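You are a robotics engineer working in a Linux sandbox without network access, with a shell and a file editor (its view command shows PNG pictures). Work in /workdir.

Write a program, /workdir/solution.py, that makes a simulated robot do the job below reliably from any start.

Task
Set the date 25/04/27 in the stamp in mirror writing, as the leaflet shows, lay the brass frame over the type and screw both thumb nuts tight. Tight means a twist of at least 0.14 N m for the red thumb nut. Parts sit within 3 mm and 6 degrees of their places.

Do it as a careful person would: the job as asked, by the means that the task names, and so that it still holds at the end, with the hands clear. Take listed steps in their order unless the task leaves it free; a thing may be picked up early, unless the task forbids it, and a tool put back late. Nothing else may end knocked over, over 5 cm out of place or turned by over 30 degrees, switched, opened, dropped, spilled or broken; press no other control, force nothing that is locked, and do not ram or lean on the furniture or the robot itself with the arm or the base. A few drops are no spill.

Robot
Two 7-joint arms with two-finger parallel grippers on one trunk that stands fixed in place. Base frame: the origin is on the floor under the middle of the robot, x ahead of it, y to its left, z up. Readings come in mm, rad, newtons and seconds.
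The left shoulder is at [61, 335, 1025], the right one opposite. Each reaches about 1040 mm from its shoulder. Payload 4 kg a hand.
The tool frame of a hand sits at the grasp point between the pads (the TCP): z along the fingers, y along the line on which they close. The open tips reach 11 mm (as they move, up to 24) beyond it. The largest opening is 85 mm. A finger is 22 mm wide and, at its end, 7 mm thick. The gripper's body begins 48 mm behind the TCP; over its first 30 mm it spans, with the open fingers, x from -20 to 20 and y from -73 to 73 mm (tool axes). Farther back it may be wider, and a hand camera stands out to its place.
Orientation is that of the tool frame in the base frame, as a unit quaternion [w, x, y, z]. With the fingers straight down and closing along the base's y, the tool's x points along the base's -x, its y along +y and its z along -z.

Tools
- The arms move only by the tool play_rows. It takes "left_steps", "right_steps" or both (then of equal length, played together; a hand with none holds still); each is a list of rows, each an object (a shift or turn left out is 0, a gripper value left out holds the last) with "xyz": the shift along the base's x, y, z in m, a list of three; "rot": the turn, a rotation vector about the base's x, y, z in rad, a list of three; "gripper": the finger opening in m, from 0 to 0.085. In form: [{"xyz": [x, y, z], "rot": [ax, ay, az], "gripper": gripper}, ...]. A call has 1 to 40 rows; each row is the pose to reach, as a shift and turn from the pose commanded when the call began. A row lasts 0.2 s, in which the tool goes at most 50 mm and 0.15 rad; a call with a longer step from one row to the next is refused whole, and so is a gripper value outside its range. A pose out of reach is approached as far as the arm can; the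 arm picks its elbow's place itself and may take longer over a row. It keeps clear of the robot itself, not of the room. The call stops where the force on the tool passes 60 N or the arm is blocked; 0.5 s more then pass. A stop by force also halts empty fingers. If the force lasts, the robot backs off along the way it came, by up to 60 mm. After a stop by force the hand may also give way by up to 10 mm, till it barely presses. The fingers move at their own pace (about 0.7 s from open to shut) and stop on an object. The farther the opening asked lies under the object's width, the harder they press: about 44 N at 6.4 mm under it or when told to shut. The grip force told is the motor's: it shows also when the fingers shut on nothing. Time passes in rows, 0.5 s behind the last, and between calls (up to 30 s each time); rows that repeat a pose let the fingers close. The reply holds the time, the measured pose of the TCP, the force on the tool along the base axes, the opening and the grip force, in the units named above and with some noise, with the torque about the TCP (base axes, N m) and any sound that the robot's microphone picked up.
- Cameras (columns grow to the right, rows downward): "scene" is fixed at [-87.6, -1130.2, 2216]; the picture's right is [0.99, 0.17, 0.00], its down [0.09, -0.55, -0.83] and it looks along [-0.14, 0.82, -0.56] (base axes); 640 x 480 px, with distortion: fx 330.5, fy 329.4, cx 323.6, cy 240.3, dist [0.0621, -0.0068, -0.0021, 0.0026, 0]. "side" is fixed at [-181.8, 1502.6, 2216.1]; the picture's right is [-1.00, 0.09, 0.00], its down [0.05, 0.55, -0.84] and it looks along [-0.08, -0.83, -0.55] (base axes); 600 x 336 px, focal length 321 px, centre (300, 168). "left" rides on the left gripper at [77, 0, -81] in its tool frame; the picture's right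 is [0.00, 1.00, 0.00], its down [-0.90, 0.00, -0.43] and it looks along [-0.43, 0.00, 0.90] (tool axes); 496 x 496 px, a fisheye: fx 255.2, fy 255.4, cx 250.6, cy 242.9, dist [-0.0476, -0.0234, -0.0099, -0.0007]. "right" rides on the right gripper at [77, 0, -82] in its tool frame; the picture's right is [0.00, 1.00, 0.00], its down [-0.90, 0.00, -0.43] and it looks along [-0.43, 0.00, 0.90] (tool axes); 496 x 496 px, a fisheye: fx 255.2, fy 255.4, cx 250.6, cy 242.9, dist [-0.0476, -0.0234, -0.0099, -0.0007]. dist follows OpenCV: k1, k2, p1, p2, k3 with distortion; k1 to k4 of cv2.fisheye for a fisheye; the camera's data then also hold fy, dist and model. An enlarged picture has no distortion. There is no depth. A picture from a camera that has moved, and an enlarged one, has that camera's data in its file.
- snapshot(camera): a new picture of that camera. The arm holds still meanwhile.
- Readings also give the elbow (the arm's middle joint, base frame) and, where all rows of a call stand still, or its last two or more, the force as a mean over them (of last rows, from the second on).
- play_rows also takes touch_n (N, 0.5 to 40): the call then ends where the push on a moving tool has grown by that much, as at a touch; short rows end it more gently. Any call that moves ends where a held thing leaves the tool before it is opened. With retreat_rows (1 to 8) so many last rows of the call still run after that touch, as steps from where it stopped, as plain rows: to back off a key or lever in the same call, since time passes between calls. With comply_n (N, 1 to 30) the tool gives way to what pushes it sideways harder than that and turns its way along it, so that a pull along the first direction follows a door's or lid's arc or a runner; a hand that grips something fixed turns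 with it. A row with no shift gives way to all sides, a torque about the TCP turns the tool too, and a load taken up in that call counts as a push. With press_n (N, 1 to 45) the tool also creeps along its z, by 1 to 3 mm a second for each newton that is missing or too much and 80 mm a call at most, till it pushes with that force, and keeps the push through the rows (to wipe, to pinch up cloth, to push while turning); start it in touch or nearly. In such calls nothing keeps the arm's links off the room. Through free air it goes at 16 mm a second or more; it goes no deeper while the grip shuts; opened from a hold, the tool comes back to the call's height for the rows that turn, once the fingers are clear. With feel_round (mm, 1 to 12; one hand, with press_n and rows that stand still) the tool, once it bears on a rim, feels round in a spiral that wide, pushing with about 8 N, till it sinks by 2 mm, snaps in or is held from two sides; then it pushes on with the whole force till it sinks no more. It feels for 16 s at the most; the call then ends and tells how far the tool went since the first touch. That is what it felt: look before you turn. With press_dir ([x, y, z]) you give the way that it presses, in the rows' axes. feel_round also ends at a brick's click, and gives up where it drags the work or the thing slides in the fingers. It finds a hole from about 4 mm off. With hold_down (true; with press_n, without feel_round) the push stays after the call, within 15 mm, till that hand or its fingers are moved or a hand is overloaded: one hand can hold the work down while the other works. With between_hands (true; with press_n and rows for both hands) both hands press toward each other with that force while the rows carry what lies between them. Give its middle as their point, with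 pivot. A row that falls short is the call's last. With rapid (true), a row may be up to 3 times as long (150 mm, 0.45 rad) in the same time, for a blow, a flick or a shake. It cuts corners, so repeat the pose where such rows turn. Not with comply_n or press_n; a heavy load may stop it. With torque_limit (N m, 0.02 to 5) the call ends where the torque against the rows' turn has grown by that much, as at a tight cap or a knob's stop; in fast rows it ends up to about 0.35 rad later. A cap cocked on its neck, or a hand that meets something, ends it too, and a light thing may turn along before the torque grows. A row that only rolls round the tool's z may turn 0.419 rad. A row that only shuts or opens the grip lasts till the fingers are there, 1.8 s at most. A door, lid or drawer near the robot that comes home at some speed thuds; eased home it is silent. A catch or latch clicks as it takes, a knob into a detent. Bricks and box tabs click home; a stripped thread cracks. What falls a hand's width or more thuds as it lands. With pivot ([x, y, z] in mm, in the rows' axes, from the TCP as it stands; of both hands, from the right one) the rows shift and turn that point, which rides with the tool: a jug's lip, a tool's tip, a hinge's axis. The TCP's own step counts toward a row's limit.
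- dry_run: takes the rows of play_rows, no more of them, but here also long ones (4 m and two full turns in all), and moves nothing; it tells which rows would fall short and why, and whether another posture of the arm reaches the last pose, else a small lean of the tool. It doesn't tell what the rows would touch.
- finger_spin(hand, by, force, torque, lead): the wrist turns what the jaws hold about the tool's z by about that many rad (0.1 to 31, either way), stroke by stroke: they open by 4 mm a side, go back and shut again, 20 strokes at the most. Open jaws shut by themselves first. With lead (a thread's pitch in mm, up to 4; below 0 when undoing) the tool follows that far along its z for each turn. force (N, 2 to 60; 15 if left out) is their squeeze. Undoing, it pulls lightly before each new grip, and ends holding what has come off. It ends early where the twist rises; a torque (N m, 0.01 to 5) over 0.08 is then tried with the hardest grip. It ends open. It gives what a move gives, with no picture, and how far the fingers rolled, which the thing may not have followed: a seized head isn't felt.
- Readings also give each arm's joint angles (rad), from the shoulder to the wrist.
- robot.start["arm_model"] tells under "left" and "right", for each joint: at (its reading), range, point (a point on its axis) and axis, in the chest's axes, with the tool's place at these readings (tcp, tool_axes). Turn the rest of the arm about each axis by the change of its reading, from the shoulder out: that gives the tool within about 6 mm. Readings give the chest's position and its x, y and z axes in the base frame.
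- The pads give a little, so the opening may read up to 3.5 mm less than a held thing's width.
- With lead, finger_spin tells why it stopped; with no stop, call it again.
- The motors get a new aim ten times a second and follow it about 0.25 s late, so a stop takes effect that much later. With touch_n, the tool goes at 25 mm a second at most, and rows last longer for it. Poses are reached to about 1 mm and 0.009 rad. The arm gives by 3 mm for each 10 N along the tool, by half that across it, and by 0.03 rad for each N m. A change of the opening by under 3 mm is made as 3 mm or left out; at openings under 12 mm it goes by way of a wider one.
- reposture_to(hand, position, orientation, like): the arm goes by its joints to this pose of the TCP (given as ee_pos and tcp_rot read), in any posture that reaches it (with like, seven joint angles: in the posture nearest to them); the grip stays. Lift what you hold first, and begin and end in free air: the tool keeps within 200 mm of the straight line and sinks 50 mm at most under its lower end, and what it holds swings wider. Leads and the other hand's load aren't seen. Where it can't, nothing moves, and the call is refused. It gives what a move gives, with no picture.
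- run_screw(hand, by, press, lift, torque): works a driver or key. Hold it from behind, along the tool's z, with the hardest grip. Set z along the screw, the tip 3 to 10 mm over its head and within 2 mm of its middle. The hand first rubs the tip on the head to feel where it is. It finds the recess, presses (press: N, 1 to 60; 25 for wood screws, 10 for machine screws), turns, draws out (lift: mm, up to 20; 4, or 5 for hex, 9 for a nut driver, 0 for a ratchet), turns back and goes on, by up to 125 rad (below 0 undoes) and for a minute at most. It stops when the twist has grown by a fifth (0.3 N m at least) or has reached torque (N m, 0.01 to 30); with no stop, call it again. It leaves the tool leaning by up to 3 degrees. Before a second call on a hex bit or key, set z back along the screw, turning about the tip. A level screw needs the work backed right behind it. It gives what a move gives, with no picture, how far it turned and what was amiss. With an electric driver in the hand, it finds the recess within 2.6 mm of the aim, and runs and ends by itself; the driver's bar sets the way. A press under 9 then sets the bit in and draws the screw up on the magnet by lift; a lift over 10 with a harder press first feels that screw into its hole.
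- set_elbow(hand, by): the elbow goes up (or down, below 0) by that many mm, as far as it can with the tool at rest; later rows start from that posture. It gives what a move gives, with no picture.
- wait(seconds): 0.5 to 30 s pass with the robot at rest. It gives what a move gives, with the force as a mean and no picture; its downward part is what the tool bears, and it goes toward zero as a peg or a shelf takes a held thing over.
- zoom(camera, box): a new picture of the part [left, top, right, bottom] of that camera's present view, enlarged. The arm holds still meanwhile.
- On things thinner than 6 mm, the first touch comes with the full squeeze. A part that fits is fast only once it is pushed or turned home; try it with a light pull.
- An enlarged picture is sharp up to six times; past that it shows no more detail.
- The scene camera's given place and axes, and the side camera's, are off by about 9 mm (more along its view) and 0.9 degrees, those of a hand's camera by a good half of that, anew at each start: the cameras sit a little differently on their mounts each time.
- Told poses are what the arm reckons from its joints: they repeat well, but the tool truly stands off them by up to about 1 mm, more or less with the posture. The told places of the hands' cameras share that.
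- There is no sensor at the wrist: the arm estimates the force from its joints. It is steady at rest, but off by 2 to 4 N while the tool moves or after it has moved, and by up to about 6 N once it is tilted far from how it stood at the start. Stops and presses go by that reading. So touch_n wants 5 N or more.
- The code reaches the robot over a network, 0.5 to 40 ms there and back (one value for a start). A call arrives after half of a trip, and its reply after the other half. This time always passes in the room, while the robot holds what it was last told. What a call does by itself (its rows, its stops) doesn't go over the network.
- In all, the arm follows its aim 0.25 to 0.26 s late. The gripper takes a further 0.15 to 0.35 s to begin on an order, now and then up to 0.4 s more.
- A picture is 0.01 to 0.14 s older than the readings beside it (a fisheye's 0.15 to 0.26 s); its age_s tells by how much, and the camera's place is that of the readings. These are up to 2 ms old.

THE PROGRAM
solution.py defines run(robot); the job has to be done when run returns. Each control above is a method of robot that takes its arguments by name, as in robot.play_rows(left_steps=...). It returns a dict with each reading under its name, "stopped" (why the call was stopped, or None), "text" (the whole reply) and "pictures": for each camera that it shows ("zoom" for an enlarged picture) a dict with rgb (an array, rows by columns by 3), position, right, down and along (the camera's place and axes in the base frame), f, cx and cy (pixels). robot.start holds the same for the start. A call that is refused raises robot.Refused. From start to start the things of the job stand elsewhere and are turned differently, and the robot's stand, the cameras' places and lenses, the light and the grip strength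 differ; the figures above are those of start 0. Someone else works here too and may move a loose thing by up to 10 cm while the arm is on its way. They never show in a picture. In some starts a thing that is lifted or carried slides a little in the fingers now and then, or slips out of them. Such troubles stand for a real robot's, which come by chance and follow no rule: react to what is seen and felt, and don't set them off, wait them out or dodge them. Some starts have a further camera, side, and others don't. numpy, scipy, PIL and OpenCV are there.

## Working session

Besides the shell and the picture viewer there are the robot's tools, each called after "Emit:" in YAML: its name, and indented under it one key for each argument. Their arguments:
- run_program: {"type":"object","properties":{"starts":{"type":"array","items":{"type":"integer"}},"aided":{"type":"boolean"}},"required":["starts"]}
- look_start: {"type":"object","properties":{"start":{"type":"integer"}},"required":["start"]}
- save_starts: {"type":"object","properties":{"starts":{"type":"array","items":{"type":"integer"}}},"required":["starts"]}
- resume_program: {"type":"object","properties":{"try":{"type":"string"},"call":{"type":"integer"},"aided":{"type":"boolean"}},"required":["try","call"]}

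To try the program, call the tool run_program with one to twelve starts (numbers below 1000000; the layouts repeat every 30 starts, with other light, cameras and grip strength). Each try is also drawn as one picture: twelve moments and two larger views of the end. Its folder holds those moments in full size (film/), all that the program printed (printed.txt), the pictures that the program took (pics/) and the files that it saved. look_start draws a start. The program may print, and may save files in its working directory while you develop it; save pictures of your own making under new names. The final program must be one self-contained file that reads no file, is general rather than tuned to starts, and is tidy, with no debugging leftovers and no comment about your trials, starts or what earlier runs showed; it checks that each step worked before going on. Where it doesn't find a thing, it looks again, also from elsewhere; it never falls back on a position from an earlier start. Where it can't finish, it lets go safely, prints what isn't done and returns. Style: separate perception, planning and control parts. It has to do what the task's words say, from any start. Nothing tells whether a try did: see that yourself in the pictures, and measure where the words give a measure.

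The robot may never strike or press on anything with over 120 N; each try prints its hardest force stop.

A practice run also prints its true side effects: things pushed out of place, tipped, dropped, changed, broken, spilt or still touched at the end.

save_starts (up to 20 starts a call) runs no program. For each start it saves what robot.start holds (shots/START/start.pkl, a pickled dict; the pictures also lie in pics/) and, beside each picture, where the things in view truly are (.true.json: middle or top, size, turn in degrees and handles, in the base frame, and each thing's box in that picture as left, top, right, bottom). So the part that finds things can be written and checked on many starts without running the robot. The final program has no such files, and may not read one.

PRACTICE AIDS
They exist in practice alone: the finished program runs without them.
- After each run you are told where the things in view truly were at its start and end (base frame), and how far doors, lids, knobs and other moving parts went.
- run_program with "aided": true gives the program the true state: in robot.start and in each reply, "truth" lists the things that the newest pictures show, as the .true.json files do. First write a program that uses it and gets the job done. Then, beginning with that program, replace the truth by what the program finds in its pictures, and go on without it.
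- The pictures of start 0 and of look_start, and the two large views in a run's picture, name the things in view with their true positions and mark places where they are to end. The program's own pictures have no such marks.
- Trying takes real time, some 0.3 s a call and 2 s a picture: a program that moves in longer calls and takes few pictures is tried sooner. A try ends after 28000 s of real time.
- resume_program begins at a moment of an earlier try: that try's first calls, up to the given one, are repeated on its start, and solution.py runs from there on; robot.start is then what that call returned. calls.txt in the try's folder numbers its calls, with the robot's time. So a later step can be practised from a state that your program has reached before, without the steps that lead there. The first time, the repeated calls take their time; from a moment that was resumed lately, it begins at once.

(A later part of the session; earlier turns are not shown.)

```bash
cd /workdir; ls -R runs/003_start0; cat runs/003_start0/calls.txt | cut -c1-200; head -c 7000 runs/003_start0/printed.txt | tail -c 4500
```

```text
runs/003_start0:
calls.txt
film
film.png
pics
printed.txt
solution.py

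runs/003_start0/film:
00_0s.png
01_0s.png
02_8s.png
03_8s.png
04_8s.png
05_8s.png
06_15s.png
07_15s.png
08_15s.png
09_15s.png
10_15s.png
11_15s.png

runs/003_start0/pics:
000_left.json
000_left.png
000_right.json
000_right.png
000_scene.json
000_scene.png
000_side.json
000_side.png
002_left.json
002_left.png
003_zoom.json
003_zoom.png
005_left.json
005_left.png
006_zoom.json
006_zoom.png
007_zoom.json
007_zoom.png
011_left.json
011_left.png
012_zoom.json
012_zoom.png
014_left.json
014_left.png
015_zoom.json
015_zoom.png
018_left.json
018_left.png
019_zoom.json
019_zoom.png
1 2.4 s play_rows
2 2.4 s snapshot
3 2.5 s zoom
4 4.1 s play_rows
5 4.2 s snapshot
6 4.2 s zoom
7 4.2 s zoom
8 7.5 s play_rows
9 10.3 s play_rows
10 10.3 s snapshot
11 10.3 s zoom
12 11.9 s play_rows
13 11.9 s snapshot
14 12.0 s zoom
15 15.0 s play_rows
16 15.0 s snapshot
17 15.1 s zoom
th: 85.2
left_gripper_force: 0.0
left_joint angles: [0.642, 0.374, 0.641, 1.653, -0.328, 0.414, -3.023]
left_elbow: [190.1, 241.0, 1414.9]
right_ee_pos: [375.1, -26.2, 1076.0]
right_tcp_rot: [0.0, 0.001, 1.0, 0.0]
right_wrist_force: [-0.1, 0.0, 0.0]
right_ft_torque: [-0.02, 0.02, -0.02]
right_gripper_width: 85.2
right_gripper_force: 0.0
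right_joint angles: [0.768, 0.304, 0.005, 1.396, -0.002, 1.44, 2.379]
right_elbow: [154.0, -246.3, 1425.9]
left joints allow a turn about the tool's z of: [6.283, -0.698]
chest position: [-0.0, 0.0, 1025.0]
chest axes: [[1.0, 0.0, -0.0001], [0.0, 1.0, -0.0001], [0.0001, 0.0001, 1.0]]
[]
taken
1.07 times; it has an f, cx and cy of its own {'position': array([ 588.2,  249. , 1082.2]), 'right': array([-4.0e-04,  1.0e+00, -1.9e-03]), 'down': array([0.3341, 0.0019, 0.9426]), 'along': array([ 9.426e-01, -3.000e-04, -3.341e-01]), 'f': 274.3, 'cx': 249.5, 'cy': 280.1, 'age_s': 0.252} (496, 496, 3)
time_s: 4.1
left_ee_pos: [800.2, 250.4, 1020.0]
left_tcp_rot: [0.536, -0.001, 0.844, -0.001]
left_wrist_force: [0.2, -0.4, 3.9]
left_ft_torque: [0.03, 0.37, -0.16]
left_gripper_width: 85.2
left_gripper_force: 0.1
left_joint angles: [0.141, 0.611, -0.04, 1.728, -0.487, -0.365, -2.738]
left_elbow: [299.0, 300.8, 1369.9]
right_ee_pos: [375.1, -26.4, 1076.1]
right_tcp_rot: [0.0, 0.001, 1.0, 0.001]
right_wrist_force: [-0.2, -0.1, -0.1]
right_ft_torque: [-0.03, 0.0, 0.0]
right_gripper_width: 85.2
right_gripper_force: 0.0
right_joint angles: [0.768, 0.304, 0.005, 1.398, -0.002, 1.44, 2.379]
right_elbow: [154.0, -247.1, 1426.0]
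left joints allow a turn about the tool's z of: [4.189, -2.793]
chest position: [-0.0, -0.1, 1025.0]
chest axes: [[1.0, 0.0, 0.0], [0.0, 1.0, 0.0], [0.0, 0.0, 1.0]]
[]
time_s: 7.5
left_ee_pos: [707.1, 249.5, 1075.2]
left_tcp_rot: [0.042, -0.001, 0.999, 0.002]
left_wrist_force: [0.2, 1.3, 2.4]
left_ft_torque: [-0.2, -0.08, -0.12]
left_gripper_width: 85.2
left_gripper_force: 0.0
left_joint angles: [0.318, 0.944, 1.087, 0.412, -0.895, 1.883, -3.068]
left_elbow: [390.0, 231.0, 1267.0]
left hand out of reach, approached as far as the arm can: row 9 (row 9: joint 7 at its end (1 is at the shoulder); short by 9.0 mm and 0.087 rad)
right_ee_pos: [375.1, -26.4, 1076.0]
right_tcp_rot: [0.0, 0.001, 1.0, 0.0]
right_wrist_force: [-0.2, -0.2, 0.1]
right_ft_torque: [-0.06, -0.01, 0.0]
right_gripper_width: 85.2
right_gripper_force: 0.1
right_joint angles: [0.768, 0.304, 0.005, 1.398, -0.002, 1.44, 2.379]
right_elbow: [154.0, -247.1, 1426.0]
left joints allow a turn about the tool's z of: [6.283, 0.0]
chest position: [-0.0, -0.1, 1025.0]
chest axes: [[1.0, 0.0, 0.0], [0.0, 1.0, 0.0], [0.0, 0.0, 1.0]]
[]
time_s: 10.3
left_ee_pos: [762.5, 169.5, 871.1]
left_tcp_rot: [0.045, 0.002, 0.999, 0.002]
left_wrist_force: [1.1, 1.8, 2.3]
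left_ft_torque: [-0.37, 0.13, -0.08]
left_gripper_width: 85.2
left_gripper_force: 0.0
left_joint angles: [0.496, 1.333, 1.604, 0.56, -1.475, 1.698, -3.061]
left_elbow: [427.0, 145.0, 1117.2]
left hand out of reach, approached as far as the arm can: row 7 (row 7: joint 7 at its end (1 is at the shoulder); short by 18.0 mm and 0.0 rad)
right_ee_pos: [375.1, -26.4, 1076.0]
right_tcp_rot: [0.0, 0.001, 1.0, 0.0]
right_wrist_force: [-0.2, -0.3, 0.2]
right_ft_torque: [-0.04, -0.01, 0.0]
right_gripper_width: 85.2
right_gripper_force: 0.1
right_joint angles: [0.768, 0.304, 0.005, 1.396, -0.002, 1.44, 2.379]
right_elbow: [154.0, -247.1, 1426.0]
left joints allow a turn about the tool's z of: [6.109, 0.0]
chest position: [-0.0, -0.1, 1025.0]
chest axes: [[1.0, 0.0, 0.0], [0.0, 1.0, 0.0], [0.0, 0.0, 1.0]]
[]
time_s: 11.9
left_ee_pos: [661.7, 306.3, 871.3]
left_tcp_rot: [0.047, 0.002, 0.999, 0.0]
left_wrist_force: [0.4, 1.5, 2.0]
left_ft_torque: [-0.31, 0.04, -0.05]
left_gripper_width: 85.2
left_gripper_force: 0.1
left_joint angles: [0.623, 1.295, 1.674, 1.306, -1.391, 1.669, -2.428]
left_elbow: [398.1, 103.1, 1133.1]
right_ee_pos: [375.1, -26.4, 1076.0]
right_tcp_rot: [0.0, 0.001, 1.0, 0.0]
right_wrist_force: [0.0, -0.3, 0.3]
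right_ft_torque: [-0.02, 0.01, 0.0]
right_gripper_width: 85.2
right_gripper_force: 0.1
right_joint angles: [0.766, 0.304, 0.005, 1.398, -0.002, 1.44, 2.379]
right_elbow: [153.9, -245.8, 1425.9]
left joints allow a turn about the tool's z of: [6.283, -0.524]
chest position: [-0.0, -0.1, 1025.0]
chest axes: [[1.0, 0.0, 0.0], [0.0, 1.0, 0.0], [0.0, 0.0, 1.0]]
[]
time_s: 15.0
left_ee_pos: [625.6, 108.2, 870.8]
left_tcp_rot: [0.045, 0.002, 0.999, 0.003]
left_wrist_force: [-
```

View /workdir/runs/003_start0/film.png

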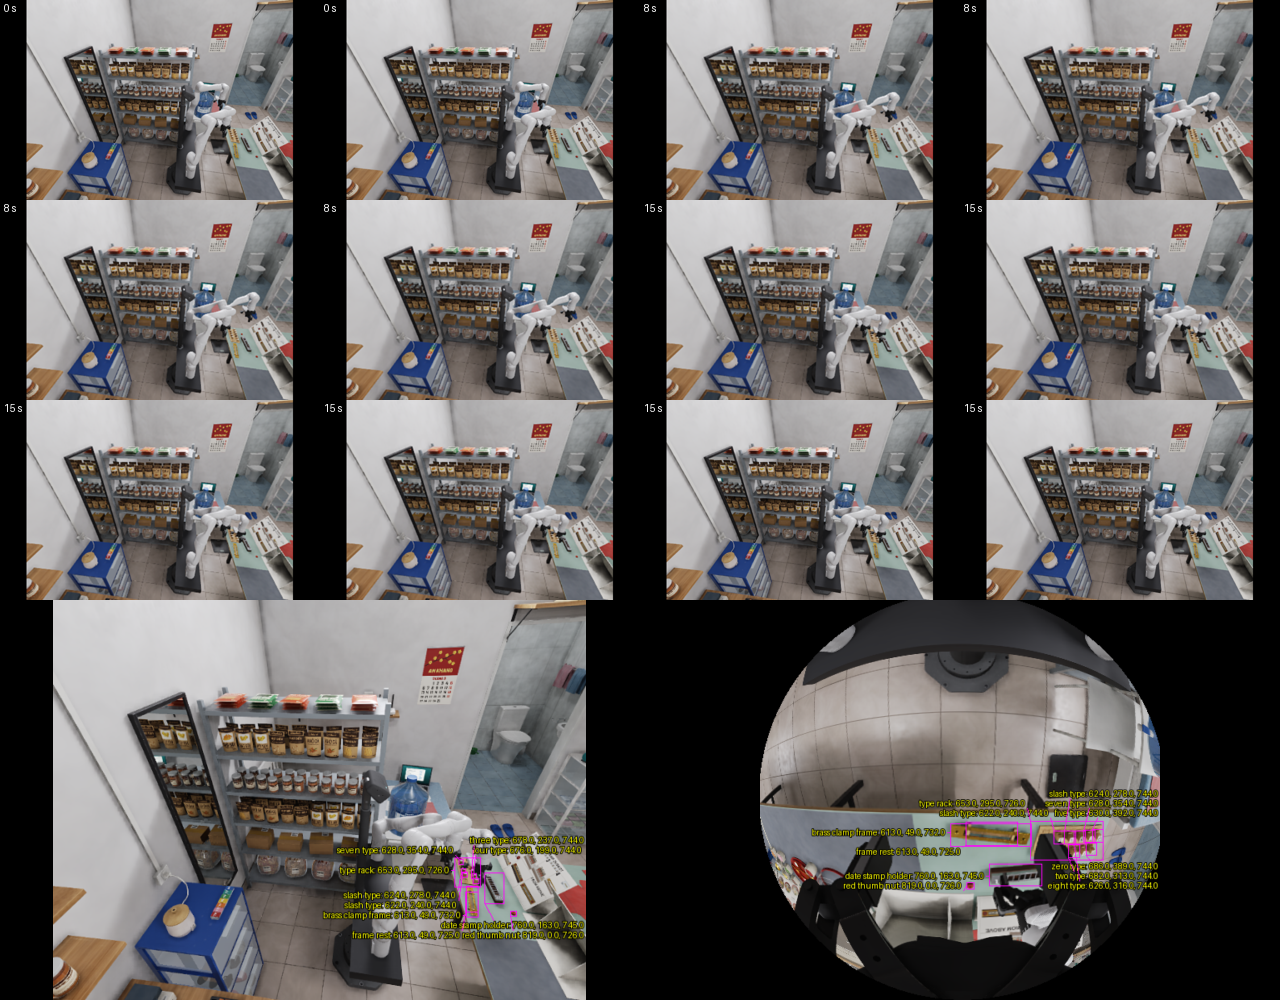

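```bash
cd /workdir; cat > mont.py <<'E'
import sys
from PIL import Image, ImageDraw
out=sys.argv[1]; cols=int(sys.argv[2]); sc=float(sys.argv[3]); fs=sys.argv[4:]
ims=[Image.open(f).convert('RGB') for f in fs]
ims=[i.resize((int(i.width*sc),int(i.height*sc)),Image.LANCZOS) for i in ims]
w=max(i.width for i in ims);h=max(i.height for i in ims)
W=Image.new('RGB',(w*cols,h*((len(ims)+cols-1)//cols)))
for k,i in enumerate(ims):
    ImageDraw.Draw(i).text((2,2),fs[k].split('/')[-1],fill=(255,255,0))
    W.paste(i,((k%cols)*w,(k//cols)*h))
W.save(out)
E
p=runs/003_start0/pics; python3 mont.py pics/m.png 3 1.2 $p/002_left.png $p/003_zoom.png $p/005_left.png $p/006_zoom.png $p/007_zoom.png;  python3 mont.py pics/m2.png 3 1.2 $p/011_left.png $p/014_left.png $p/018_left.png $p/012_zoom.png $p/015_zoom.png $p/019_zoom.png
```

```text
(no output)
```

View /workdir/pics/m.png

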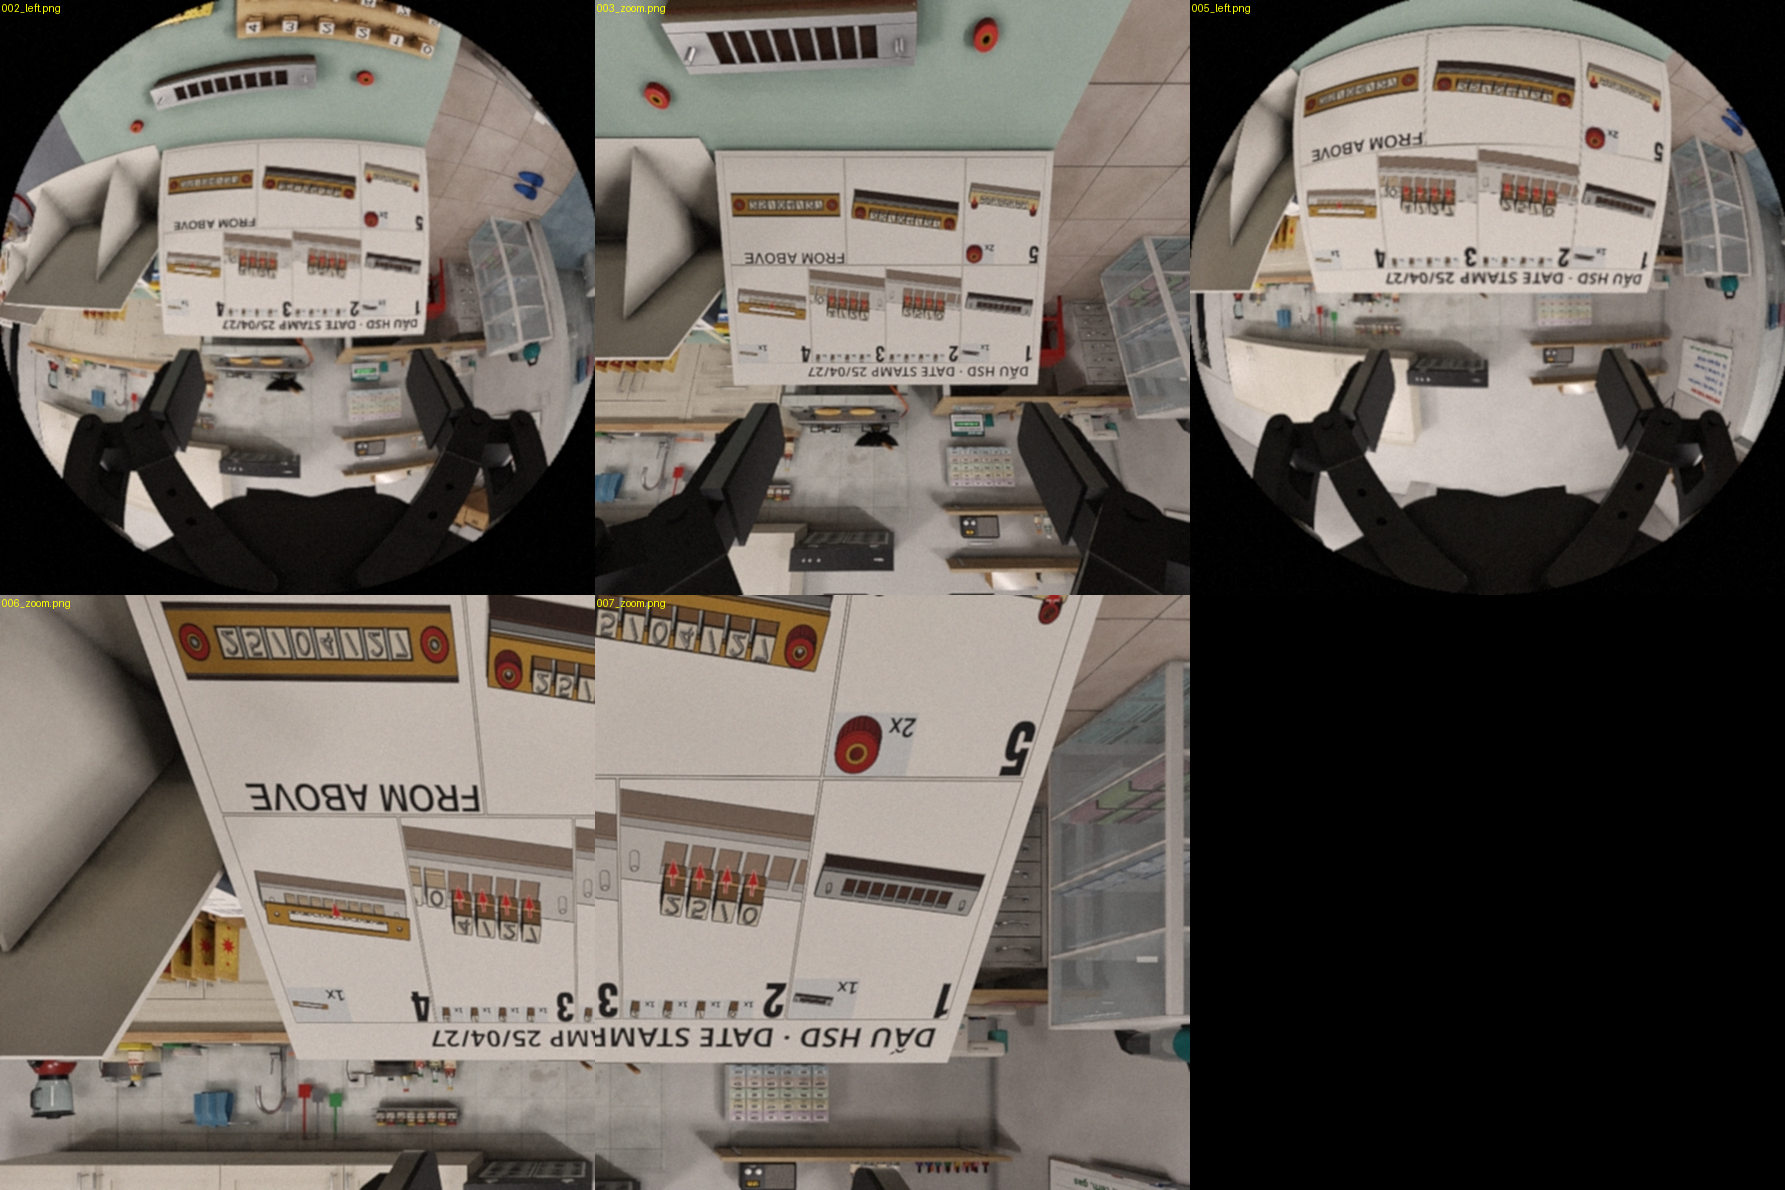

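View /workdir/pics/m2.png

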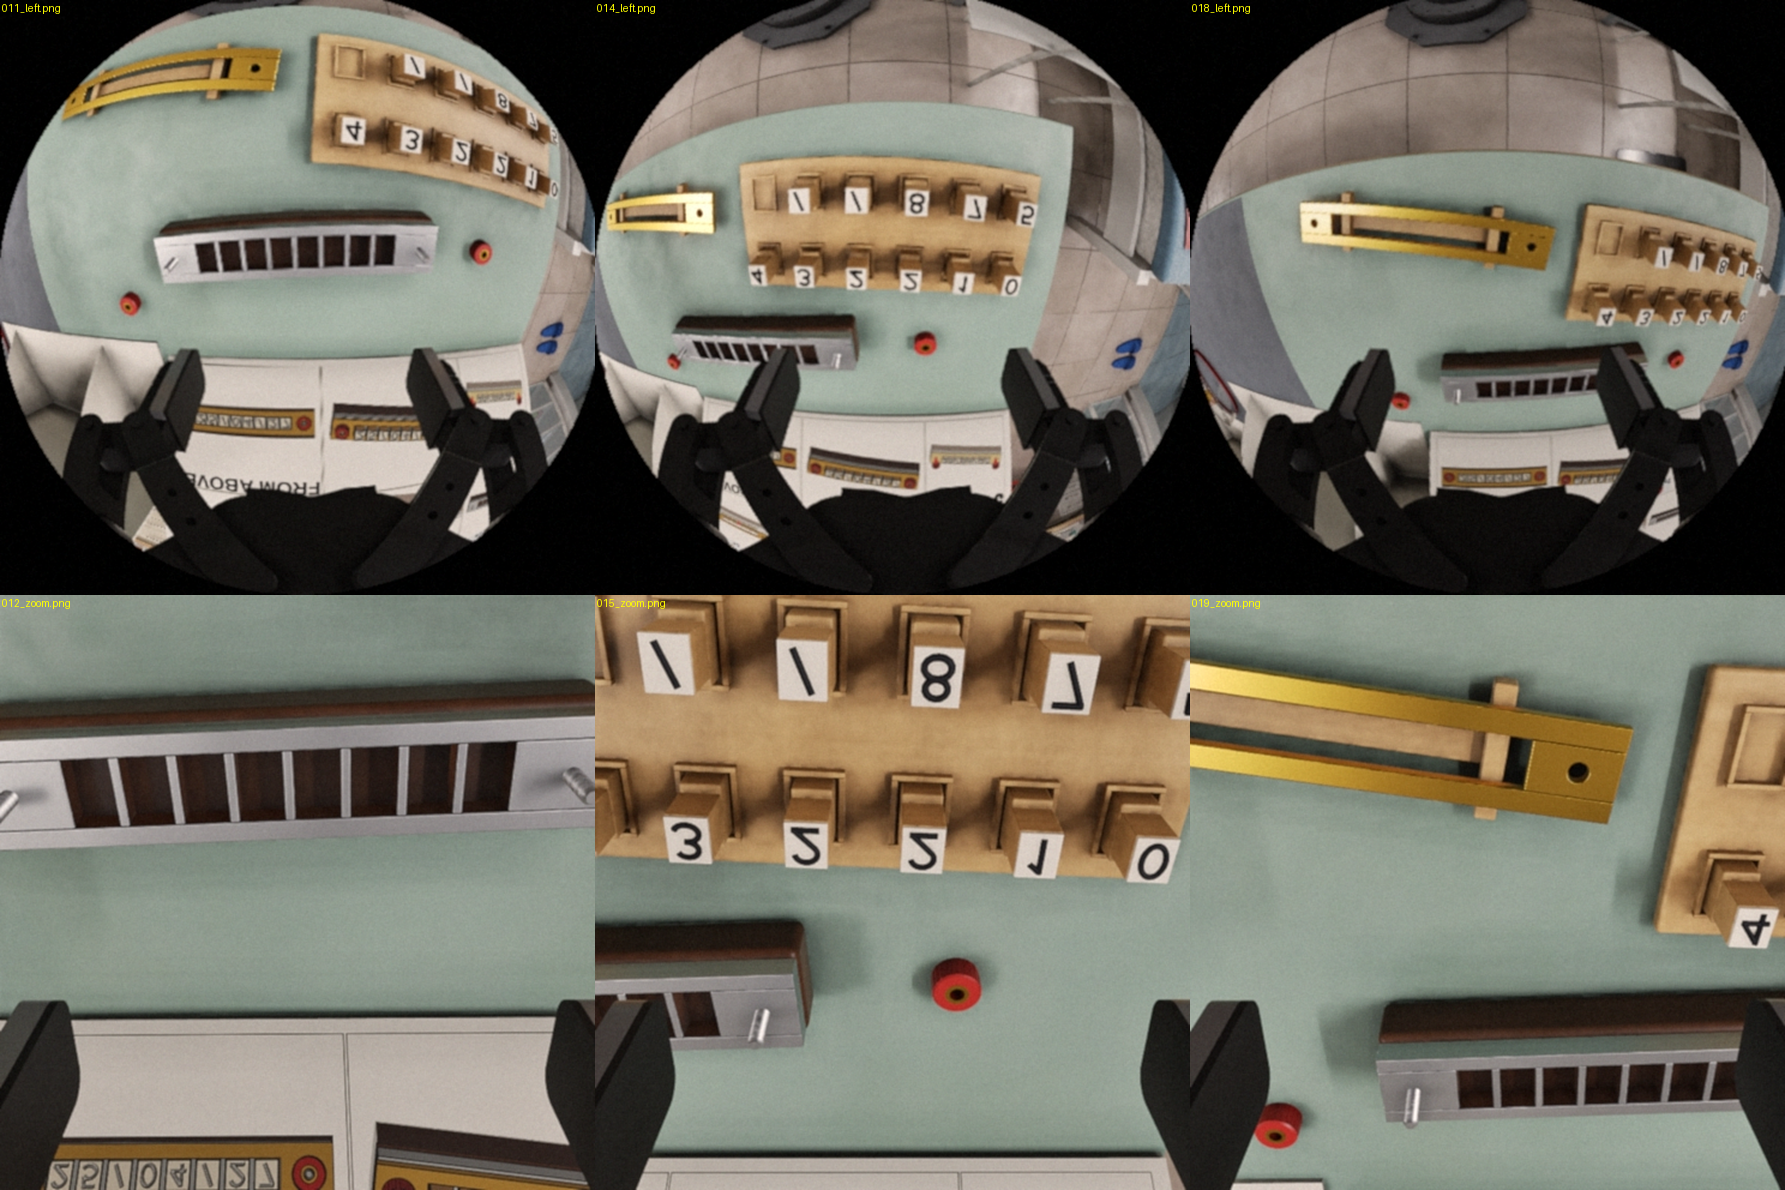

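```bash
cd /workdir; cat > reach.py <<'E'
import json,glob,pickle,numpy as np
for s in range(30):
    th={}
    for f in glob.glob(f'shots/{s}/pics/*.true.json'):
        for t in json.load(open(f))['things']:
            th[(t['name'],tuple(t['centre']))]=t
    T=list(th.values())
    ty=[t for t in T if t['name'].endswith('type')]
    c=np.mean([t['centre'] for t in ty],0)
    sh=np.array([60,330 if c[1]>0 else -330]); ot=sh*[1,-1]
    r=lambda p,sh=sh:int(np.linalg.norm(np.array(p[:2])-sh))
    h=[t for t in T if 'holder' in t['name']][0]; u=np.array([np.cos(np.radians(h['yaw'])),np.sin(np.radians(h['yaw']))])
    hc=np.array(h['centre'][:2]); az=np.degrees(np.arctan2(*(hc-sh)[::-1]))
    f=[t for t in T if 'clamp' in t['name']][0]
    print(s,'yaw',ty[0]['yaw'],'types',min(r(t['centre']) for t in ty),max(r(t['centre']) for t in ty),'studs',r(hc+88*u),r(hc-88*u),'other',r(hc+88*u,ot),r(hc-88*u,ot),'rel',int((h['yaw']-az)%180),'hy-ty',int((h['yaw']-ty[0]['yaw']+90)%360-90),'frame',r(f['centre']),r(f['centre'],ot),'nuts',[(r(t['centre']),r(t['centre'],ot)) for t in T if 'nut' in t['name']])
E
python3 reach.py
```

```text
0 yaw -93.0 types 566 629 studs 701 747 other 907 811 rel 105 hy-ty 185 frame 620 670 nuts [(707, 967), (827, 827)]
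1 yaw -89.0 types 554 619 studs 703 765 other 911 1067 rel 69 hy-ty -21 frame 641 702 nuts [(777, 844), (580, 645)]
2 yaw -91.0 types 571 641 studs 779 698 other 870 928 rel 117 hy-ty 18 frame 722 691 nuts [(804, 813), (603, 648)]
3 yaw -35.0 types 292 380 studs 461 518 other 989 928 rel 109 hy-ty 167 frame 470 851 nuts [(540, 908), (465, 1020)]
4 yaw -45.0 types 430 497 studs 644 520 other 940 937 rel 135 hy-ty 8 frame 343 821 nuts [(455, 781), (508, 963)]
5 yaw -94.0 types 509 574 studs 723 693 other 1000 856 rel 80 hy-ty 170 frame 580 608 nuts [(735, 694), (659, 768)]
6 yaw -135.0 types 507 659 studs 745 623 other 997 990 rel 46 hy-ty 176 frame 486 958 nuts [(345, 823), (411, 829)]
7 yaw -92.0 types 544 613 studs 687 710 other 907 790 rel 97 hy-ty 177 frame 712 654 nuts [(601, 617), (601, 669)]
8 yaw -86.0 types 575 654 studs 777 715 other 823 903 rel 110 hy-ty 2 frame 639 642 nuts [(722, 968), (684, 792)]
9 yaw -138.0 types 475 630 studs 665 522 other 979 945 rel 35 hy-ty 164 frame 354 839 nuts [(494, 965), (459, 917)]
10 yaw -138.0 types 508 664 studs 544 602 other 1013 951 rel 70 hy-ty 13 frame 403 885 nuts [(654, 965), (358, 960)]
11 yaw -44.0 types 281 358 studs 462 439 other 955 1029 rel 97 hy-ty -2 frame 423 833 nuts [(532, 1030), (509, 922)]
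12 yaw -132.0 types 535 681 studs 571 481 other 1036 1041 rel 58 hy-ty 159 frame 374 853 nuts [(532, 1111), (640, 992)]
13 yaw -124.0 types 499 639 studs 389 502 other 982 1008 rel 49 hy-ty -44 frame 360 831 nuts [(273, 824), (526, 951)]
14 yaw -92.0 types 601 679 studs 807 809 other 963 1079 rel 89 hy-ty -1 frame 674 730 nuts [(724, 983)]
15 yaw -98.0 types 594 663 studs 753 778 other 633 787 rel 81 hy-ty -31 frame 619 591 nuts [(547, 710), (738, 876)]
16 yaw -143.0 types 548 705 studs 574 680 other 1057 1062 rel 52 hy-ty -5 frame 467 965 nuts [(713, 988), (361, 941)]
17 yaw -51.0 types 282 358 studs 617 454 other 934 870 rel 158 hy-ty 36 frame 409 798 nuts [(418, 888), (452, 951)]
18 yaw -52.0 types 281 378 studs 447 509 other 1000 1124 rel 69 hy-ty -10 frame 441 812 nuts [(528, 1005), (475, 973)]
19 yaw -132.0 types 476 628 studs 628 554 other 906 964 rel 64 hy-ty 190 frame 356 844 nuts [(358, 942), (481, 996)]
20 yaw -130.0 types 481 633 studs 539 670 other 928 937 rel 41 hy-ty -13 frame 353 832 nuts [(310, 766), (525, 951)]
21 yaw -89.0 types 514 579 studs 679 727 other 877 1029 rel 73 hy-ty -18 frame 552 655 nuts [(747, 692), (739, 810)]
22 yaw -135.0 types 546 698 studs 593 722 other 1026 1053 rel 42 hy-ty -16 frame 457 930 nuts [(517, 1015), (590, 1066)]
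23 yaw -139.0 types 505 660 studs 580 727 other 958 1002 rel 33 hy-ty -14 frame 376 891 nuts [(565, 1047), (418, 815)]
24 yaw -136.0 types 551 698 studs 565 656 other 1046 1030 rel 58 hy-ty -5 frame 454 969 nuts [(515, 826), (561, 1096)]
25 yaw -86.0 types 512 581 studs 732 648 other 924 970 rel 119 hy-ty 24 frame 610 659 nuts [(739, 761), (704, 785)]
26 yaw -91.0 types 498 564 studs 653 698 other 905 807 rel 105 hy-ty 186 frame 601 691 nuts [(725, 693), (784, 754)]
27 yaw -85.0 types 563 627 studs 702 726 other 658 814 rel 82 hy-ty -38 frame 565 660 nuts [(700, 918), (487, 880)]
28 yaw -146.0 types 486 650 studs 447 554 other 982 983 rel 52 hy-ty -7 frame 342 822 nuts [(469, 872), (568, 932)]
29 yaw -128.0 types 479 629 studs 505 604 other 954 927 rel 55 hy-ty -8 frame 390 928 nuts [(697, 940), (465, 1002)]
```

```bash
cd /workdir; cat > explib.py <<'E'
import numpy as np, pickle, json
from scipy.spatial.transform import Rotation as Rot
def R_of(q): return Rot.from_quat([q[1],q[2],q[3],q[0]])
def down(yaw=0,pitch=0):
    return Rot.from_euler('z',yaw,degrees=True)*Rot.from_euler('y',-pitch,degrees=True)*Rot.from_matrix(np.diag([-1,1,-1.]))
def fish(c,P):
    d=np.atleast_2d(P)-c['position']; x,y,z=d@c['right'],d@c['down'],d@c['along']
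    r=np.hypot(x,y)+1e-9; t=np.arctan2(r,z); k=c['dist']
    td=t*(1+k[0]*t**2+k[1]*t**4+k[2]*t**6+k[3]*t**8)
    return np.stack([c['cx']+c['f']*td*x/r,c['cy']+c['fy']*td*y/r],1)
class Arm:
    def __init__(s,robot,h):
        s.r=robot;s.h=h;s.up(robot.start);s.c0=robot.start['pictures'][h];s.p0=s.p;s.R0=s.R;s.n=0
    def up(s,o):
        s.o=o;s.p=np.array(o[s.h+'_ee_pos']);s.R=R_of(o[s.h+'_tcp_rot'])
    def cam(s):
        c=dict(s.c0);D=s.R*s.R0.inv()
        c['position']=s.p+D.apply(c['position']-s.p0)
        for k in ('right','down','along'):c[k]=D.apply(np.array(c[k]))
        return c
    def say(s,o):
        print(' | '.join(l for l in o['text'].split('\n') if not l.startswith(('chest','right_' if s.h=='left' else 'left_'))))
    def go(s,p,R=None,g=None,step=40,hold=0,**k):
        R=s.R if R is None else R
        d=np.array(p)-s.p; rv=(R*s.R.inv()).as_rotvec()
        n=int(max(1,np.ceil(np.linalg.norm(d)/step),np.ceil(np.linalg.norm(rv)/.13)))
        rows=[dict(xyz=list(d*(i+1)/n/1000),rot=list(rv*(i+1)/n)) for i in range(n)]
        rows+=[dict(rows[-1]) for _ in range(hold)]
        if g is not None:
            for r in rows:r['gripper']=g/1000
        o=s.r.play_rows(**{s.h+'_steps':rows},**k)
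        s.up(o);s.say(o)
        return o
    def grip(s,g):
        o=s.r.play_rows(**{s.h+'_steps':[dict(gripper=g/1000)]});s.up(o);s.say(o);return o
    def zoom(s,P,half,name):
        u=fish(s.cam(),P)[0]
        u=np.clip(u,half,495-half)
        o=s.r.zoom(camera=s.h,box=[int(u[0]-half),int(u[1]-half),int(u[0]+half),int(u[1]+half)])
        print('ZOOM',name,o['text'].replace('\n',' '),o['pictures']['zoom']['rgb'].shape)
        pickle.dump(dict(pic=o['pictures']['zoom'],p=s.p,R=s.R.as_matrix(),truth=o.get('truth')),open(f'z_{name}.pkl','wb'))
        return o
E
cat explib.py > solution.py; cat >> solution.py <<'E'
def run(robot):
    a=Arm(robot,'left')
    H=np.array([416,593,750.]);u=np.array([np.cos(np.radians(-46)),np.sin(np.radians(-46)),0]);v=np.array([-u[1],u[0],0]);Z=np.array([0,0,1.])
    a.go([430,520,1000],down(0))
    a.go(H+70*Z,down(-46))
    a.zoom(H,125,'h1'); a.zoom(H+80*u,40,'h1a'); a.zoom(H-80*u,50,'h1b');a.zoom(H,40,'h1c')
    a.go(H+70*Z+77*u,down(-46))
    a.zoom(H,125,'h2'); a.zoom(H+80*u,40,'h2a'); a.zoom(H-80*u,50,'h2b');a.zoom(H,40,'h2c')
    a.go(H+70*Z,down(-136))
    a.zoom(H,150,'h3'); a.zoom(H+80*u,40,'h3a'); a.zoom(H-80*u,40,'h3b');a.zoom(H,40,'h3c')
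    a.go(H+70*Z,down(-226))
    a.zoom(H,125,'h4'); a.zoom(H+80*u,50,'h4a'); a.zoom(H-80*u,40,'h4b');a.zoom(H,40,'h4c')
    a.go(H+100*Z,down(-290))
    a.zoom(H,150,'h5'); a.zoom(H+80*u,40,'h5a'); a.zoom(H-80*u,40,'h5b');a.zoom(H,40,'h5c')
    a.go(H+100*Z,down(-180))
    K=np.array([259,568,745.])
    a.go(K+80*Z,down(-134))
    a.zoom(K,165,'k1'); a.zoom([293,575,745],40,'k1a');a.zoom([226,561,745],40,'k1b')
    a.go(K+80*Z,down(-44))
    a.zoom(K,165,'k2'); a.zoom([293,575,745],40,'k2a');a.zoom([226,561,745],40,'k2b')
    F=np.array([479,391,735.])
    a.go(F+80*Z,down(-42))
    a.zoom(F,140,'f1');a.zoom(F+80*u,40,'f1a');a.zoom(F-80*u,50,'f1b');a.zoom([556,448,726],30,'n1')
    a.go(F+80*Z,down(-132))
    a.zoom(F,160,'f2');a.zoom(F+80*u,40,'f2a');a.zoom(F-80*u,40,'f2b');a.zoom([556,448,726],30,'n2')
    L=np.array([560,745,853.])
    a.go([430,620,1000],down(-136))
    a.go([560,700,1000],down(-136))
    a.go([480,680,1000],down(-136))
    robot.snapshot(camera='left')
    a.zoom(L,180,'l')
    for i,(du,dz) in enumerate([(-140,40),(0,40),(140,40),(-140,-70),(0,-70),(140,-70)]):
        a.zoom(L+du*u+dz*(Z*.8+v*.6),55,f'l{i}')
E
```

```text
(no output)
```

Emit:
run_program:
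  starts: [11]
  aided: true

```text
start 11: the program ran to its end; ended at 35 s after 56 calls; force stops 0; side effects: none; picture: runs/004_start11/film.png
truly, at the start (base frame, mm): date stamp holder middle [416.0, 593.0, 745.0], turned -46.0 degrees; zero type middle [211.0, 655.0, 744.0], turned -44.0 degrees; two type middle [265.0, 601.0, 744.0], turned -44.0 degrees; two type middle [293.0, 575.0, 744.0], turned -44.0 degrees; four type middle [347.0, 521.0, 744.0], turned -44.0 degrees; five type middle [172.0, 615.0, 744.0], turned -44.0 degrees; seven type middle [199.0, 588.0, 744.0], turned -44.0 degrees; slash type middle [253.0, 535.0, 744.0], turned -44.0 degrees; slash type middle [280.0, 508.0, 744.0], turned -44.0 degrees; brass clamp frame middle [479.0, 391.0, 732.0], turned -42.0 degrees; red thumb nut middle [525.0, 590.0, 726.0], turned 131.0 degrees; red thumb nut middle [556.0, 448.0, 726.0], turned 80.0 degrees; frame rest middle [479.0, 391.0, 725.0], turned -42.0 degrees; three type middle [320.0, 548.0, 744.0], turned -44.0 degrees; eight type middle [226.0, 561.0, 744.0], turned -44.0 degrees; type rack middle [259.0, 568.0, 726.0], turned -44.0 degrees
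truly, at the end (base frame, mm): date stamp holder middle [416.0, 593.0, 745.0], turned -46.0 degrees; zero type middle [211.0, 655.0, 744.0], turned -44.0 degrees; two type middle [265.0, 601.0, 744.0], turned -44.0 degrees; two type middle [293.0, 575.0, 744.0], turned -44.0 degrees; four type middle [347.0, 521.0, 744.0], turned -44.0 degrees; five type middle [172.0, 615.0, 744.0], turned -44.0 degrees; seven type middle [199.0, 588.0, 744.0], turned -44.0 degrees; slash type middle [253.0, 535.0, 744.0], turned -44.0 degrees; slash type middle [280.0, 508.0, 744.0], turned -44.0 degrees; brass clamp frame middle [479.0, 391.0, 732.0], turned -42.0 degrees; red thumb nut middle [525.0, 590.0, 726.0], turned 131.0 degrees; red thumb nut middle [556.0, 448.0, 726.0], turned 80.0 degrees; date stamp leaflet middle [529.0, 784.0, 853.0], turned -45.0 degrees; three type middle [320.0, 548.0, 744.0], turned -44.0 degrees; one type middle [238.0, 628.0, 744.0], turned -44.0 degrees; type rack middle [259.0, 568.0, 726.0], turned -44.0 degrees
truly, parts that move: red mailer tuck flap turns from 90 (shut) to 0 (open) degrees: -0 at the start, -0 to -0 on the way, -0 at the end; red mailer lid turns from 90 (shut) to 0 (open) degrees: -0 at the start, -0 to -0 on the way, -0 at the end
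 496, 3)
ZOOM f1b 3.49 times; it has an f, cx and cy of its own (496, 496, 3)
ZOOM n1 6.25 times; it has an f, cx and cy of its own (496, 496, 3)
time_s: 28.0 | left_ee_pos: [477.8, 391.7, 815.6] | left_tcp_rot: [-0.002, 0.915, 0.404, -0.001] | left_wrist_force: [-1.7, -0.9, 0.0] | left_ft_torque: [0.19, -0.18, -0.05] | left_gripper_width: 85.2 | left_gripper_force: 0.1 | left_joint angles: [-0.134, 0.586, 0.019, 1.906, -0.012, 0.651, -0.672] | left_elbow: [290.1, 366.1, 1375.1] | left joints allow a turn about the tool's z of: [4.712, -3.142]
ZOOM f2 0.97 times; it has an f, cx and cy of its own (496, 496, 3)
ZOOM f2a 4.79 times; it has an f, cx and cy of its own (496, 496, 3)
ZOOM f2b 4.79 times; it has an f, cx and cy of its own (496, 496, 3)
ZOOM n2 5.20 times; it has an f, cx and cy of its own (496, 496, 3)
time_s: 31.1 | left_ee_pos: [431.2, 619.4, 999.8] | left_tcp_rot: [0.003, 0.926, 0.379, 0.0] | left_wrist_force: [-0.4, -0.6, -1.1] | left_ft_torque: [-0.15, -0.01, 0.04] | left_gripper_width: 85.2 | left_gripper_force: 0.0 | left_joint angles: [-0.627, 0.422, 0.063, 1.47, -0.033, 1.251, -0.08] | left_elbow: [197.0, 435.9, 1408.0] | left joints allow a turn about the tool's z of: [4.014, -3.84]
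time_s: 33.1 | left_ee_pos: [559.2, 700.6, 1000.1] | left_tcp_rot: [-0.001, 0.927, 0.375, 0.0] | left_wrist_force: [-2.0, -1.2, 0.3] | left_ft_torque: [0.17, -0.17, -0.01] | left_gripper_width: 85.2 | left_gripper_force: 0.1 | left_joint angles: [-0.613, 0.817, 0.079, 0.761, -0.054, 1.564, -0.101] | left_elbow: [307.9, 510.9, 1312.0] | left joints allow a turn about the tool's z of: [3.491, -3.142]
time_s: 34.5 | left_ee_pos: [480.2, 680.0, 1000.2] | left_tcp_rot: [0.0, 0.929, 0.371, -0.002] | left_wrist_force: [-0.6, -1.1, 0.3] | left_ft_torque: [0.11, 0.04, -0.03] | left_gripper_width: 85.2 | left_gripper_force: 0.0 | left_joint angles: [-0.656, 0.604, 0.075, 1.164, -0.042, 1.379, -0.033] | left_elbow: [246.0, 479.9, 1371.0] | left joints allow a turn about the tool's z of: [3.665, -3.491]
ZOOM l 0.45 times; it has an f, cx and cy of its own (496, 496, 3)
ZOOM l0 1.12 times; it has an f, cx and cy of its own (496, 496, 3)
ZOOM l1 1.87 times; it has an f, cx and cy of its own (496, 496, 3)
ZOOM l2 1.11 times; it has an f, cx and cy of its own (496, 496, 3)
ZOOM l3 2.48 times; it has an f, cx and cy of its own (496, 496, 3)
ZOOM l4 3.47 times; it has an f, cx and cy of its own (496, 496, 3)
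ZOOM l5 2.25 times; it has an f, cx and cy of its own (496, 496, 3)
```

```bash
cd /workdir; ls runs/004_start11; cat > zm.py <<'E'
import sys,pickle
from PIL import Image, ImageDraw
out,run,cols,sc=sys.argv[1:5]; cols=int(cols); sc=float(sc); fs=sys.argv[5:]
ims=[Image.fromarray(pickle.load(open(f'{run}/z_{f}.pkl','rb'))['pic']['rgb']) for f in fs]
ims=[i.resize((int(i.width*sc),int(i.height*sc)),Image.LANCZOS) for i in ims]
w=max(i.width for i in ims);h=max(i.height for i in ims)
W=Image.new('RGB',(w*cols,h*((len(ims)+cols-1)//cols)))
for k,i in enumerate(ims):
    ImageDraw.Draw(i).text((2,2),fs[k],fill=(255,255,0))
    W.paste(i,((k%cols)*w,(k//cols)*h))
W.save(out)
E
grep time_s runs/004_start11/printed.txt | cut -c1-420
python3 zm.py pics/m.png runs/004_start11 4 1 h1 h1a h1b h1c h3 h3a h3b h3c h5 h5a h5b h5c
python3 zm.py pics/m2.png runs/004_start11 4 1 k1 k1a k1b k2a f1 f1a f1b n1 f2 f2a l4 l5
```

```text
calls.txt
film
film.png
pics
printed.txt
solution.py
z_f1.pkl
z_f1a.pkl
z_f1b.pkl
z_f2.pkl
z_f2a.pkl
z_f2b.pkl
z_h1.pkl
z_h1a.pkl
z_h1b.pkl
z_h1c.pkl
z_h2.pkl
z_h2a.pkl
z_h2b.pkl
z_h2c.pkl
z_h3.pkl
z_h3a.pkl
z_h3b.pkl
z_h3c.pkl
z_h4.pkl
z_h4a.pkl
z_h4b.pkl
z_h4c.pkl
z_h5.pkl
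z_h5a.pkl
z_h5b.pkl
z_h5c.pkl
z_k1.pkl
z_k1a.pkl
z_k1b.pkl
z_k2.pkl
z_k2a.pkl
z_k2b.pkl
z_l.pkl
z_l0.pkl
z_l1.pkl
z_l2.pkl
z_l3.pkl
z_l4.pkl
z_l5.pkl
z_n1.pkl
z_n2.pkl
time_s: 1.3 | left_ee_pos: [430.2, 520.2, 999.3] | left_tcp_rot: [0.001, -0.001, 1.0, -0.001] | left_wrist_force: [-1.1, -2.2, 0.6] | left_ft_torque: [0.18, -0.1, 0.05] | left_gripper_width: 85.2 | left_gripper_force: 0.0 | left_joint angles: [0.098, 0.358, 0.796, 1.674, -0.272, 1.223, -2.382] | left_elbow: [210.9, 323.0, 1417.0] | left joints allow a turn about the tool's z of: [6.283, -1.396]
time_s: 3.4 | left_ee_pos: [415.6, 592.9, 820.5] | left_tcp_rot: [-0.002, 0.392, 0.92, 0.001] | left_wrist_force: [-1.1, -2.2, -0.1] | left_ft_torque: [0.31, 0.16, -0.05] | left_gripper_width: 85.2 | left_gripper_force: 0.0 | left_joint angles: [-0.326, 0.635, 0.461, 1.848, -0.393, 0.749, -1.335] | left_elbow: [297.0, 416.0, 1362.0] | left joints allow a turn about the tool's z of: [5.76, -2.443]
time_s: 4.6 | left_ee_pos: [469.6, 537.4, 819.9] | left_tcp_rot: [0.001, 0.392, 0.92, 0.002] | left_wrist_force: [-0.9, -0.9, 0.8] | left_ft_torque: [0.11, 0.11, 0.01] | left_gripper_width: 85.2 | left_gripper_force: 0.0 | left_joint angles: [-0.161, 0.665, 0.468, 1.792, -0.405, 0.778, -1.499] | left_elbow: [317.1, 377.9, 1354.1] | left joints allow a turn about the tool's z of: [5.934, -2.094]
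time_s: 7.9 | left_ee_pos: [415.8, 593.1, 819.9] | left_tcp_rot: [-0.001, 0.927, 0.375, 0.0] | left_wrist_force: [-0.3, -1.5, 0.4] | left_ft_torque: [0.21, -0.03, -0.05] | left_gripper_width: 85.2 | left_gripper_force: 0.0 | left_joint angles: [-0.611, 0.607, 0.038, 1.836, -0.031, 0.698, -0.101] | left_elbow: [254.1, 472.0, 1370.0] | left joints allow a turn about the tool's z of: [4.189, -3.84]
time_s: 11.1 | left_ee_pos: [416.2, 592.3, 820.2] | left_tcp_rot: [-0.001, 0.921, -0.389, -0.003] | left_wrist_force: [-2.1, -0.3, 2.1] | left_ft_torque: [0.06, -0.2, 0.03] | left_gripper_width: 85.2 | left_gripper_force: 0.0 | left_joint angles: [-0.906, 0.654, -0.407, 1.822, 0.375, 0.745, 1.094] | left_elbow: [212.0, 533.9, 1359.9] | left joints allow a turn about the tool's z of: [2.618, -5.411]
time_s: 13.6 | left_ee_pos: [416.2, 593.5, 850.2] | left_tcp_rot: [0.0, -0.574, 0.819, -0.001] | left_wrist_force: [-2.0, -0.1, -1.2] | left_ft_torque: [0.0, -0.21, -0.13] | left_gripper_width: 85.2 | left_gripper_force: 0.1 | left_joint angles: [-1.121, 0.688, -0.742, 1.785, 0.578, 0.897, 2.037] | left_elbow: [169.3, 571.0, 1353.1] | left joints allow a turn about the tool's z of: [1.571, -6.283]
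time_s: 17.2 | left_ee_pos: [415.8, 593.4, 849.7] | left_tcp_rot: [0.0, 1.0, 0.002, -0.001] | left_wrist_force: [-0.5, -0.3, 0.5] | left_ft_torque: [-0.04, -0.07, -0.06] | left_gripper_width: 85.2 | left_gripper_force: 0.1 | left_joint angles: [-0.794, 0.571, -0.225, 1.798, 0.173, 0.792, 0.476] | left_elbow: [214.9, 495.0, 1379.1] | left joints allow a turn about the tool's z of: [3.491, -4.712]
time_s: 19.3 | left_ee_pos: [259.5, 567.8, 825.1] | left_tcp_rot: [0.0, 0.922, 0.388, 0.004] | left_wrist_force: [-1.4, 0.3, 1.1] | left_ft_torque: [-0.04, 0.04, 0.12] | left_gripper_width: 85.2 | left_gripper_force: 0.1 | left_joint angles: [-0.887, 0.396, -0.007, 2.262, -0.002, 0.476, 0.084] | left_elbow: [157.9, 458.9, 1412.9] | left joints allow a turn about the tool's z of: [4.363, -4.363]
time_s: 22.6 | left_ee_pos: [258.7, 568.4, 825.1] | left_tcp_rot: [0.003, 0.373, 0.928, -0.001] | left_wrist_force: [-1.6, -2.5, 0.2] | left_ft_torque: [0.34, -0.17, 0.12] | left_gripper_width: 85.2 | left_gripper_force: 0.0 | left_joint angles: [-0.553, 0.415, 0.431, 2.269, -0.36, 0.52, -1.112] | left_elbow: [202.8, 424.9, 1408.9] | left joints allow a turn about the tool's z of: [5.934, -2.793]
time_s: 24.8 | left_ee_pos: [479.8, 390.0, 814.7] | left_tcp_rot: [-0.003, 0.359, 0.933, 0.001] | left_wrist_force: [-1.1, -0.6, 1.0] | left_ft_torque: [-0.04, 0.0, -0.01] | left_gripper_width: 85.2 | left_gripper_force: 0.0 | left_joint angles: [0.185, 0.621, 0.475, 1.913, -0.415, 0.707, -1.871] | left_elbow: [303.8, 289.8, 1365.0] | left joints allow a turn about the tool's z of: [6.283, -1.571]
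time_s: 28.0 | left_ee_pos: [477.8, 391.7, 815.6] | left_tcp_rot: [-0.002, 0.915, 0.404, -0.001] | left_wrist_force: [-1.7, -0.9, 0.0] | left_ft_torque: [0.19, -0.18, -0.05] | left_gripper_width: 85.2 | left_gripper_force: 0.1 | left_joint angles: [-0.134, 0.586, 0.019, 1.906, -0.012, 0.651, -0.672] | left_elbow: [290.1, 366.1, 1375.1] | left joints allow a turn about the tool's z of: [4.712, -3.142]
time_s: 31.1 | left_ee_pos: [431.2, 619.4, 999.8] | left_tcp_rot: [0.003, 0.926, 0.379, 0.0] | left_wrist_force: [-0.4, -0.6, -1.1] | left_ft_torque: [-0.15, -0.01, 0.04] | left_gripper_width: 85.2 | left_gripper_force: 0.0 | left_joint angles: [-0.627, 0.422, 0.063, 1.47, -0.033, 1.251, -0.08] | left_elbow: [197.0, 435.9, 1408.0] | left joints allow a turn about the tool's z of: [4.014, -3.84]
time_s: 33.1 | left_ee_pos: [559.2, 700.6, 1000.1] | left_tcp_rot: [-0.001, 0.927, 0.375, 0.0] | left_wrist_force: [-2.0, -1.2, 0.3] | left_ft_torque: [0.17, -0.17, -0.01] | left_gripper_width: 85.2 | left_gripper_force: 0.1 | left_joint angles: [-0.613, 0.817, 0.079, 0.761, -0.054, 1.564, -0.101] | left_elbow: [307.9, 510.9, 1312.0] | left joints allow a turn about the tool's z of: [3.491, -3.142]
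time_s: 34.5 | left_ee_pos: [480.2, 680.0, 1000.2] | left_tcp_rot: [0.0, 0.929, 0.371, -0.002] | left_wrist_force: [-0.6, -1.1, 0.3] | left_ft_torque: [0.11, 0.04, -0.03] | left_gripper_width: 85.2 | left_gripper_force: 0.0 | left_joint angles: [-0.656, 0.604, 0.075, 1.164, -0.042, 1.379, -0.033] | left_elbow: [246.0, 479.9, 1371.0] | left joints allow a turn about the tool's z of: [3.665, -3.491]
```

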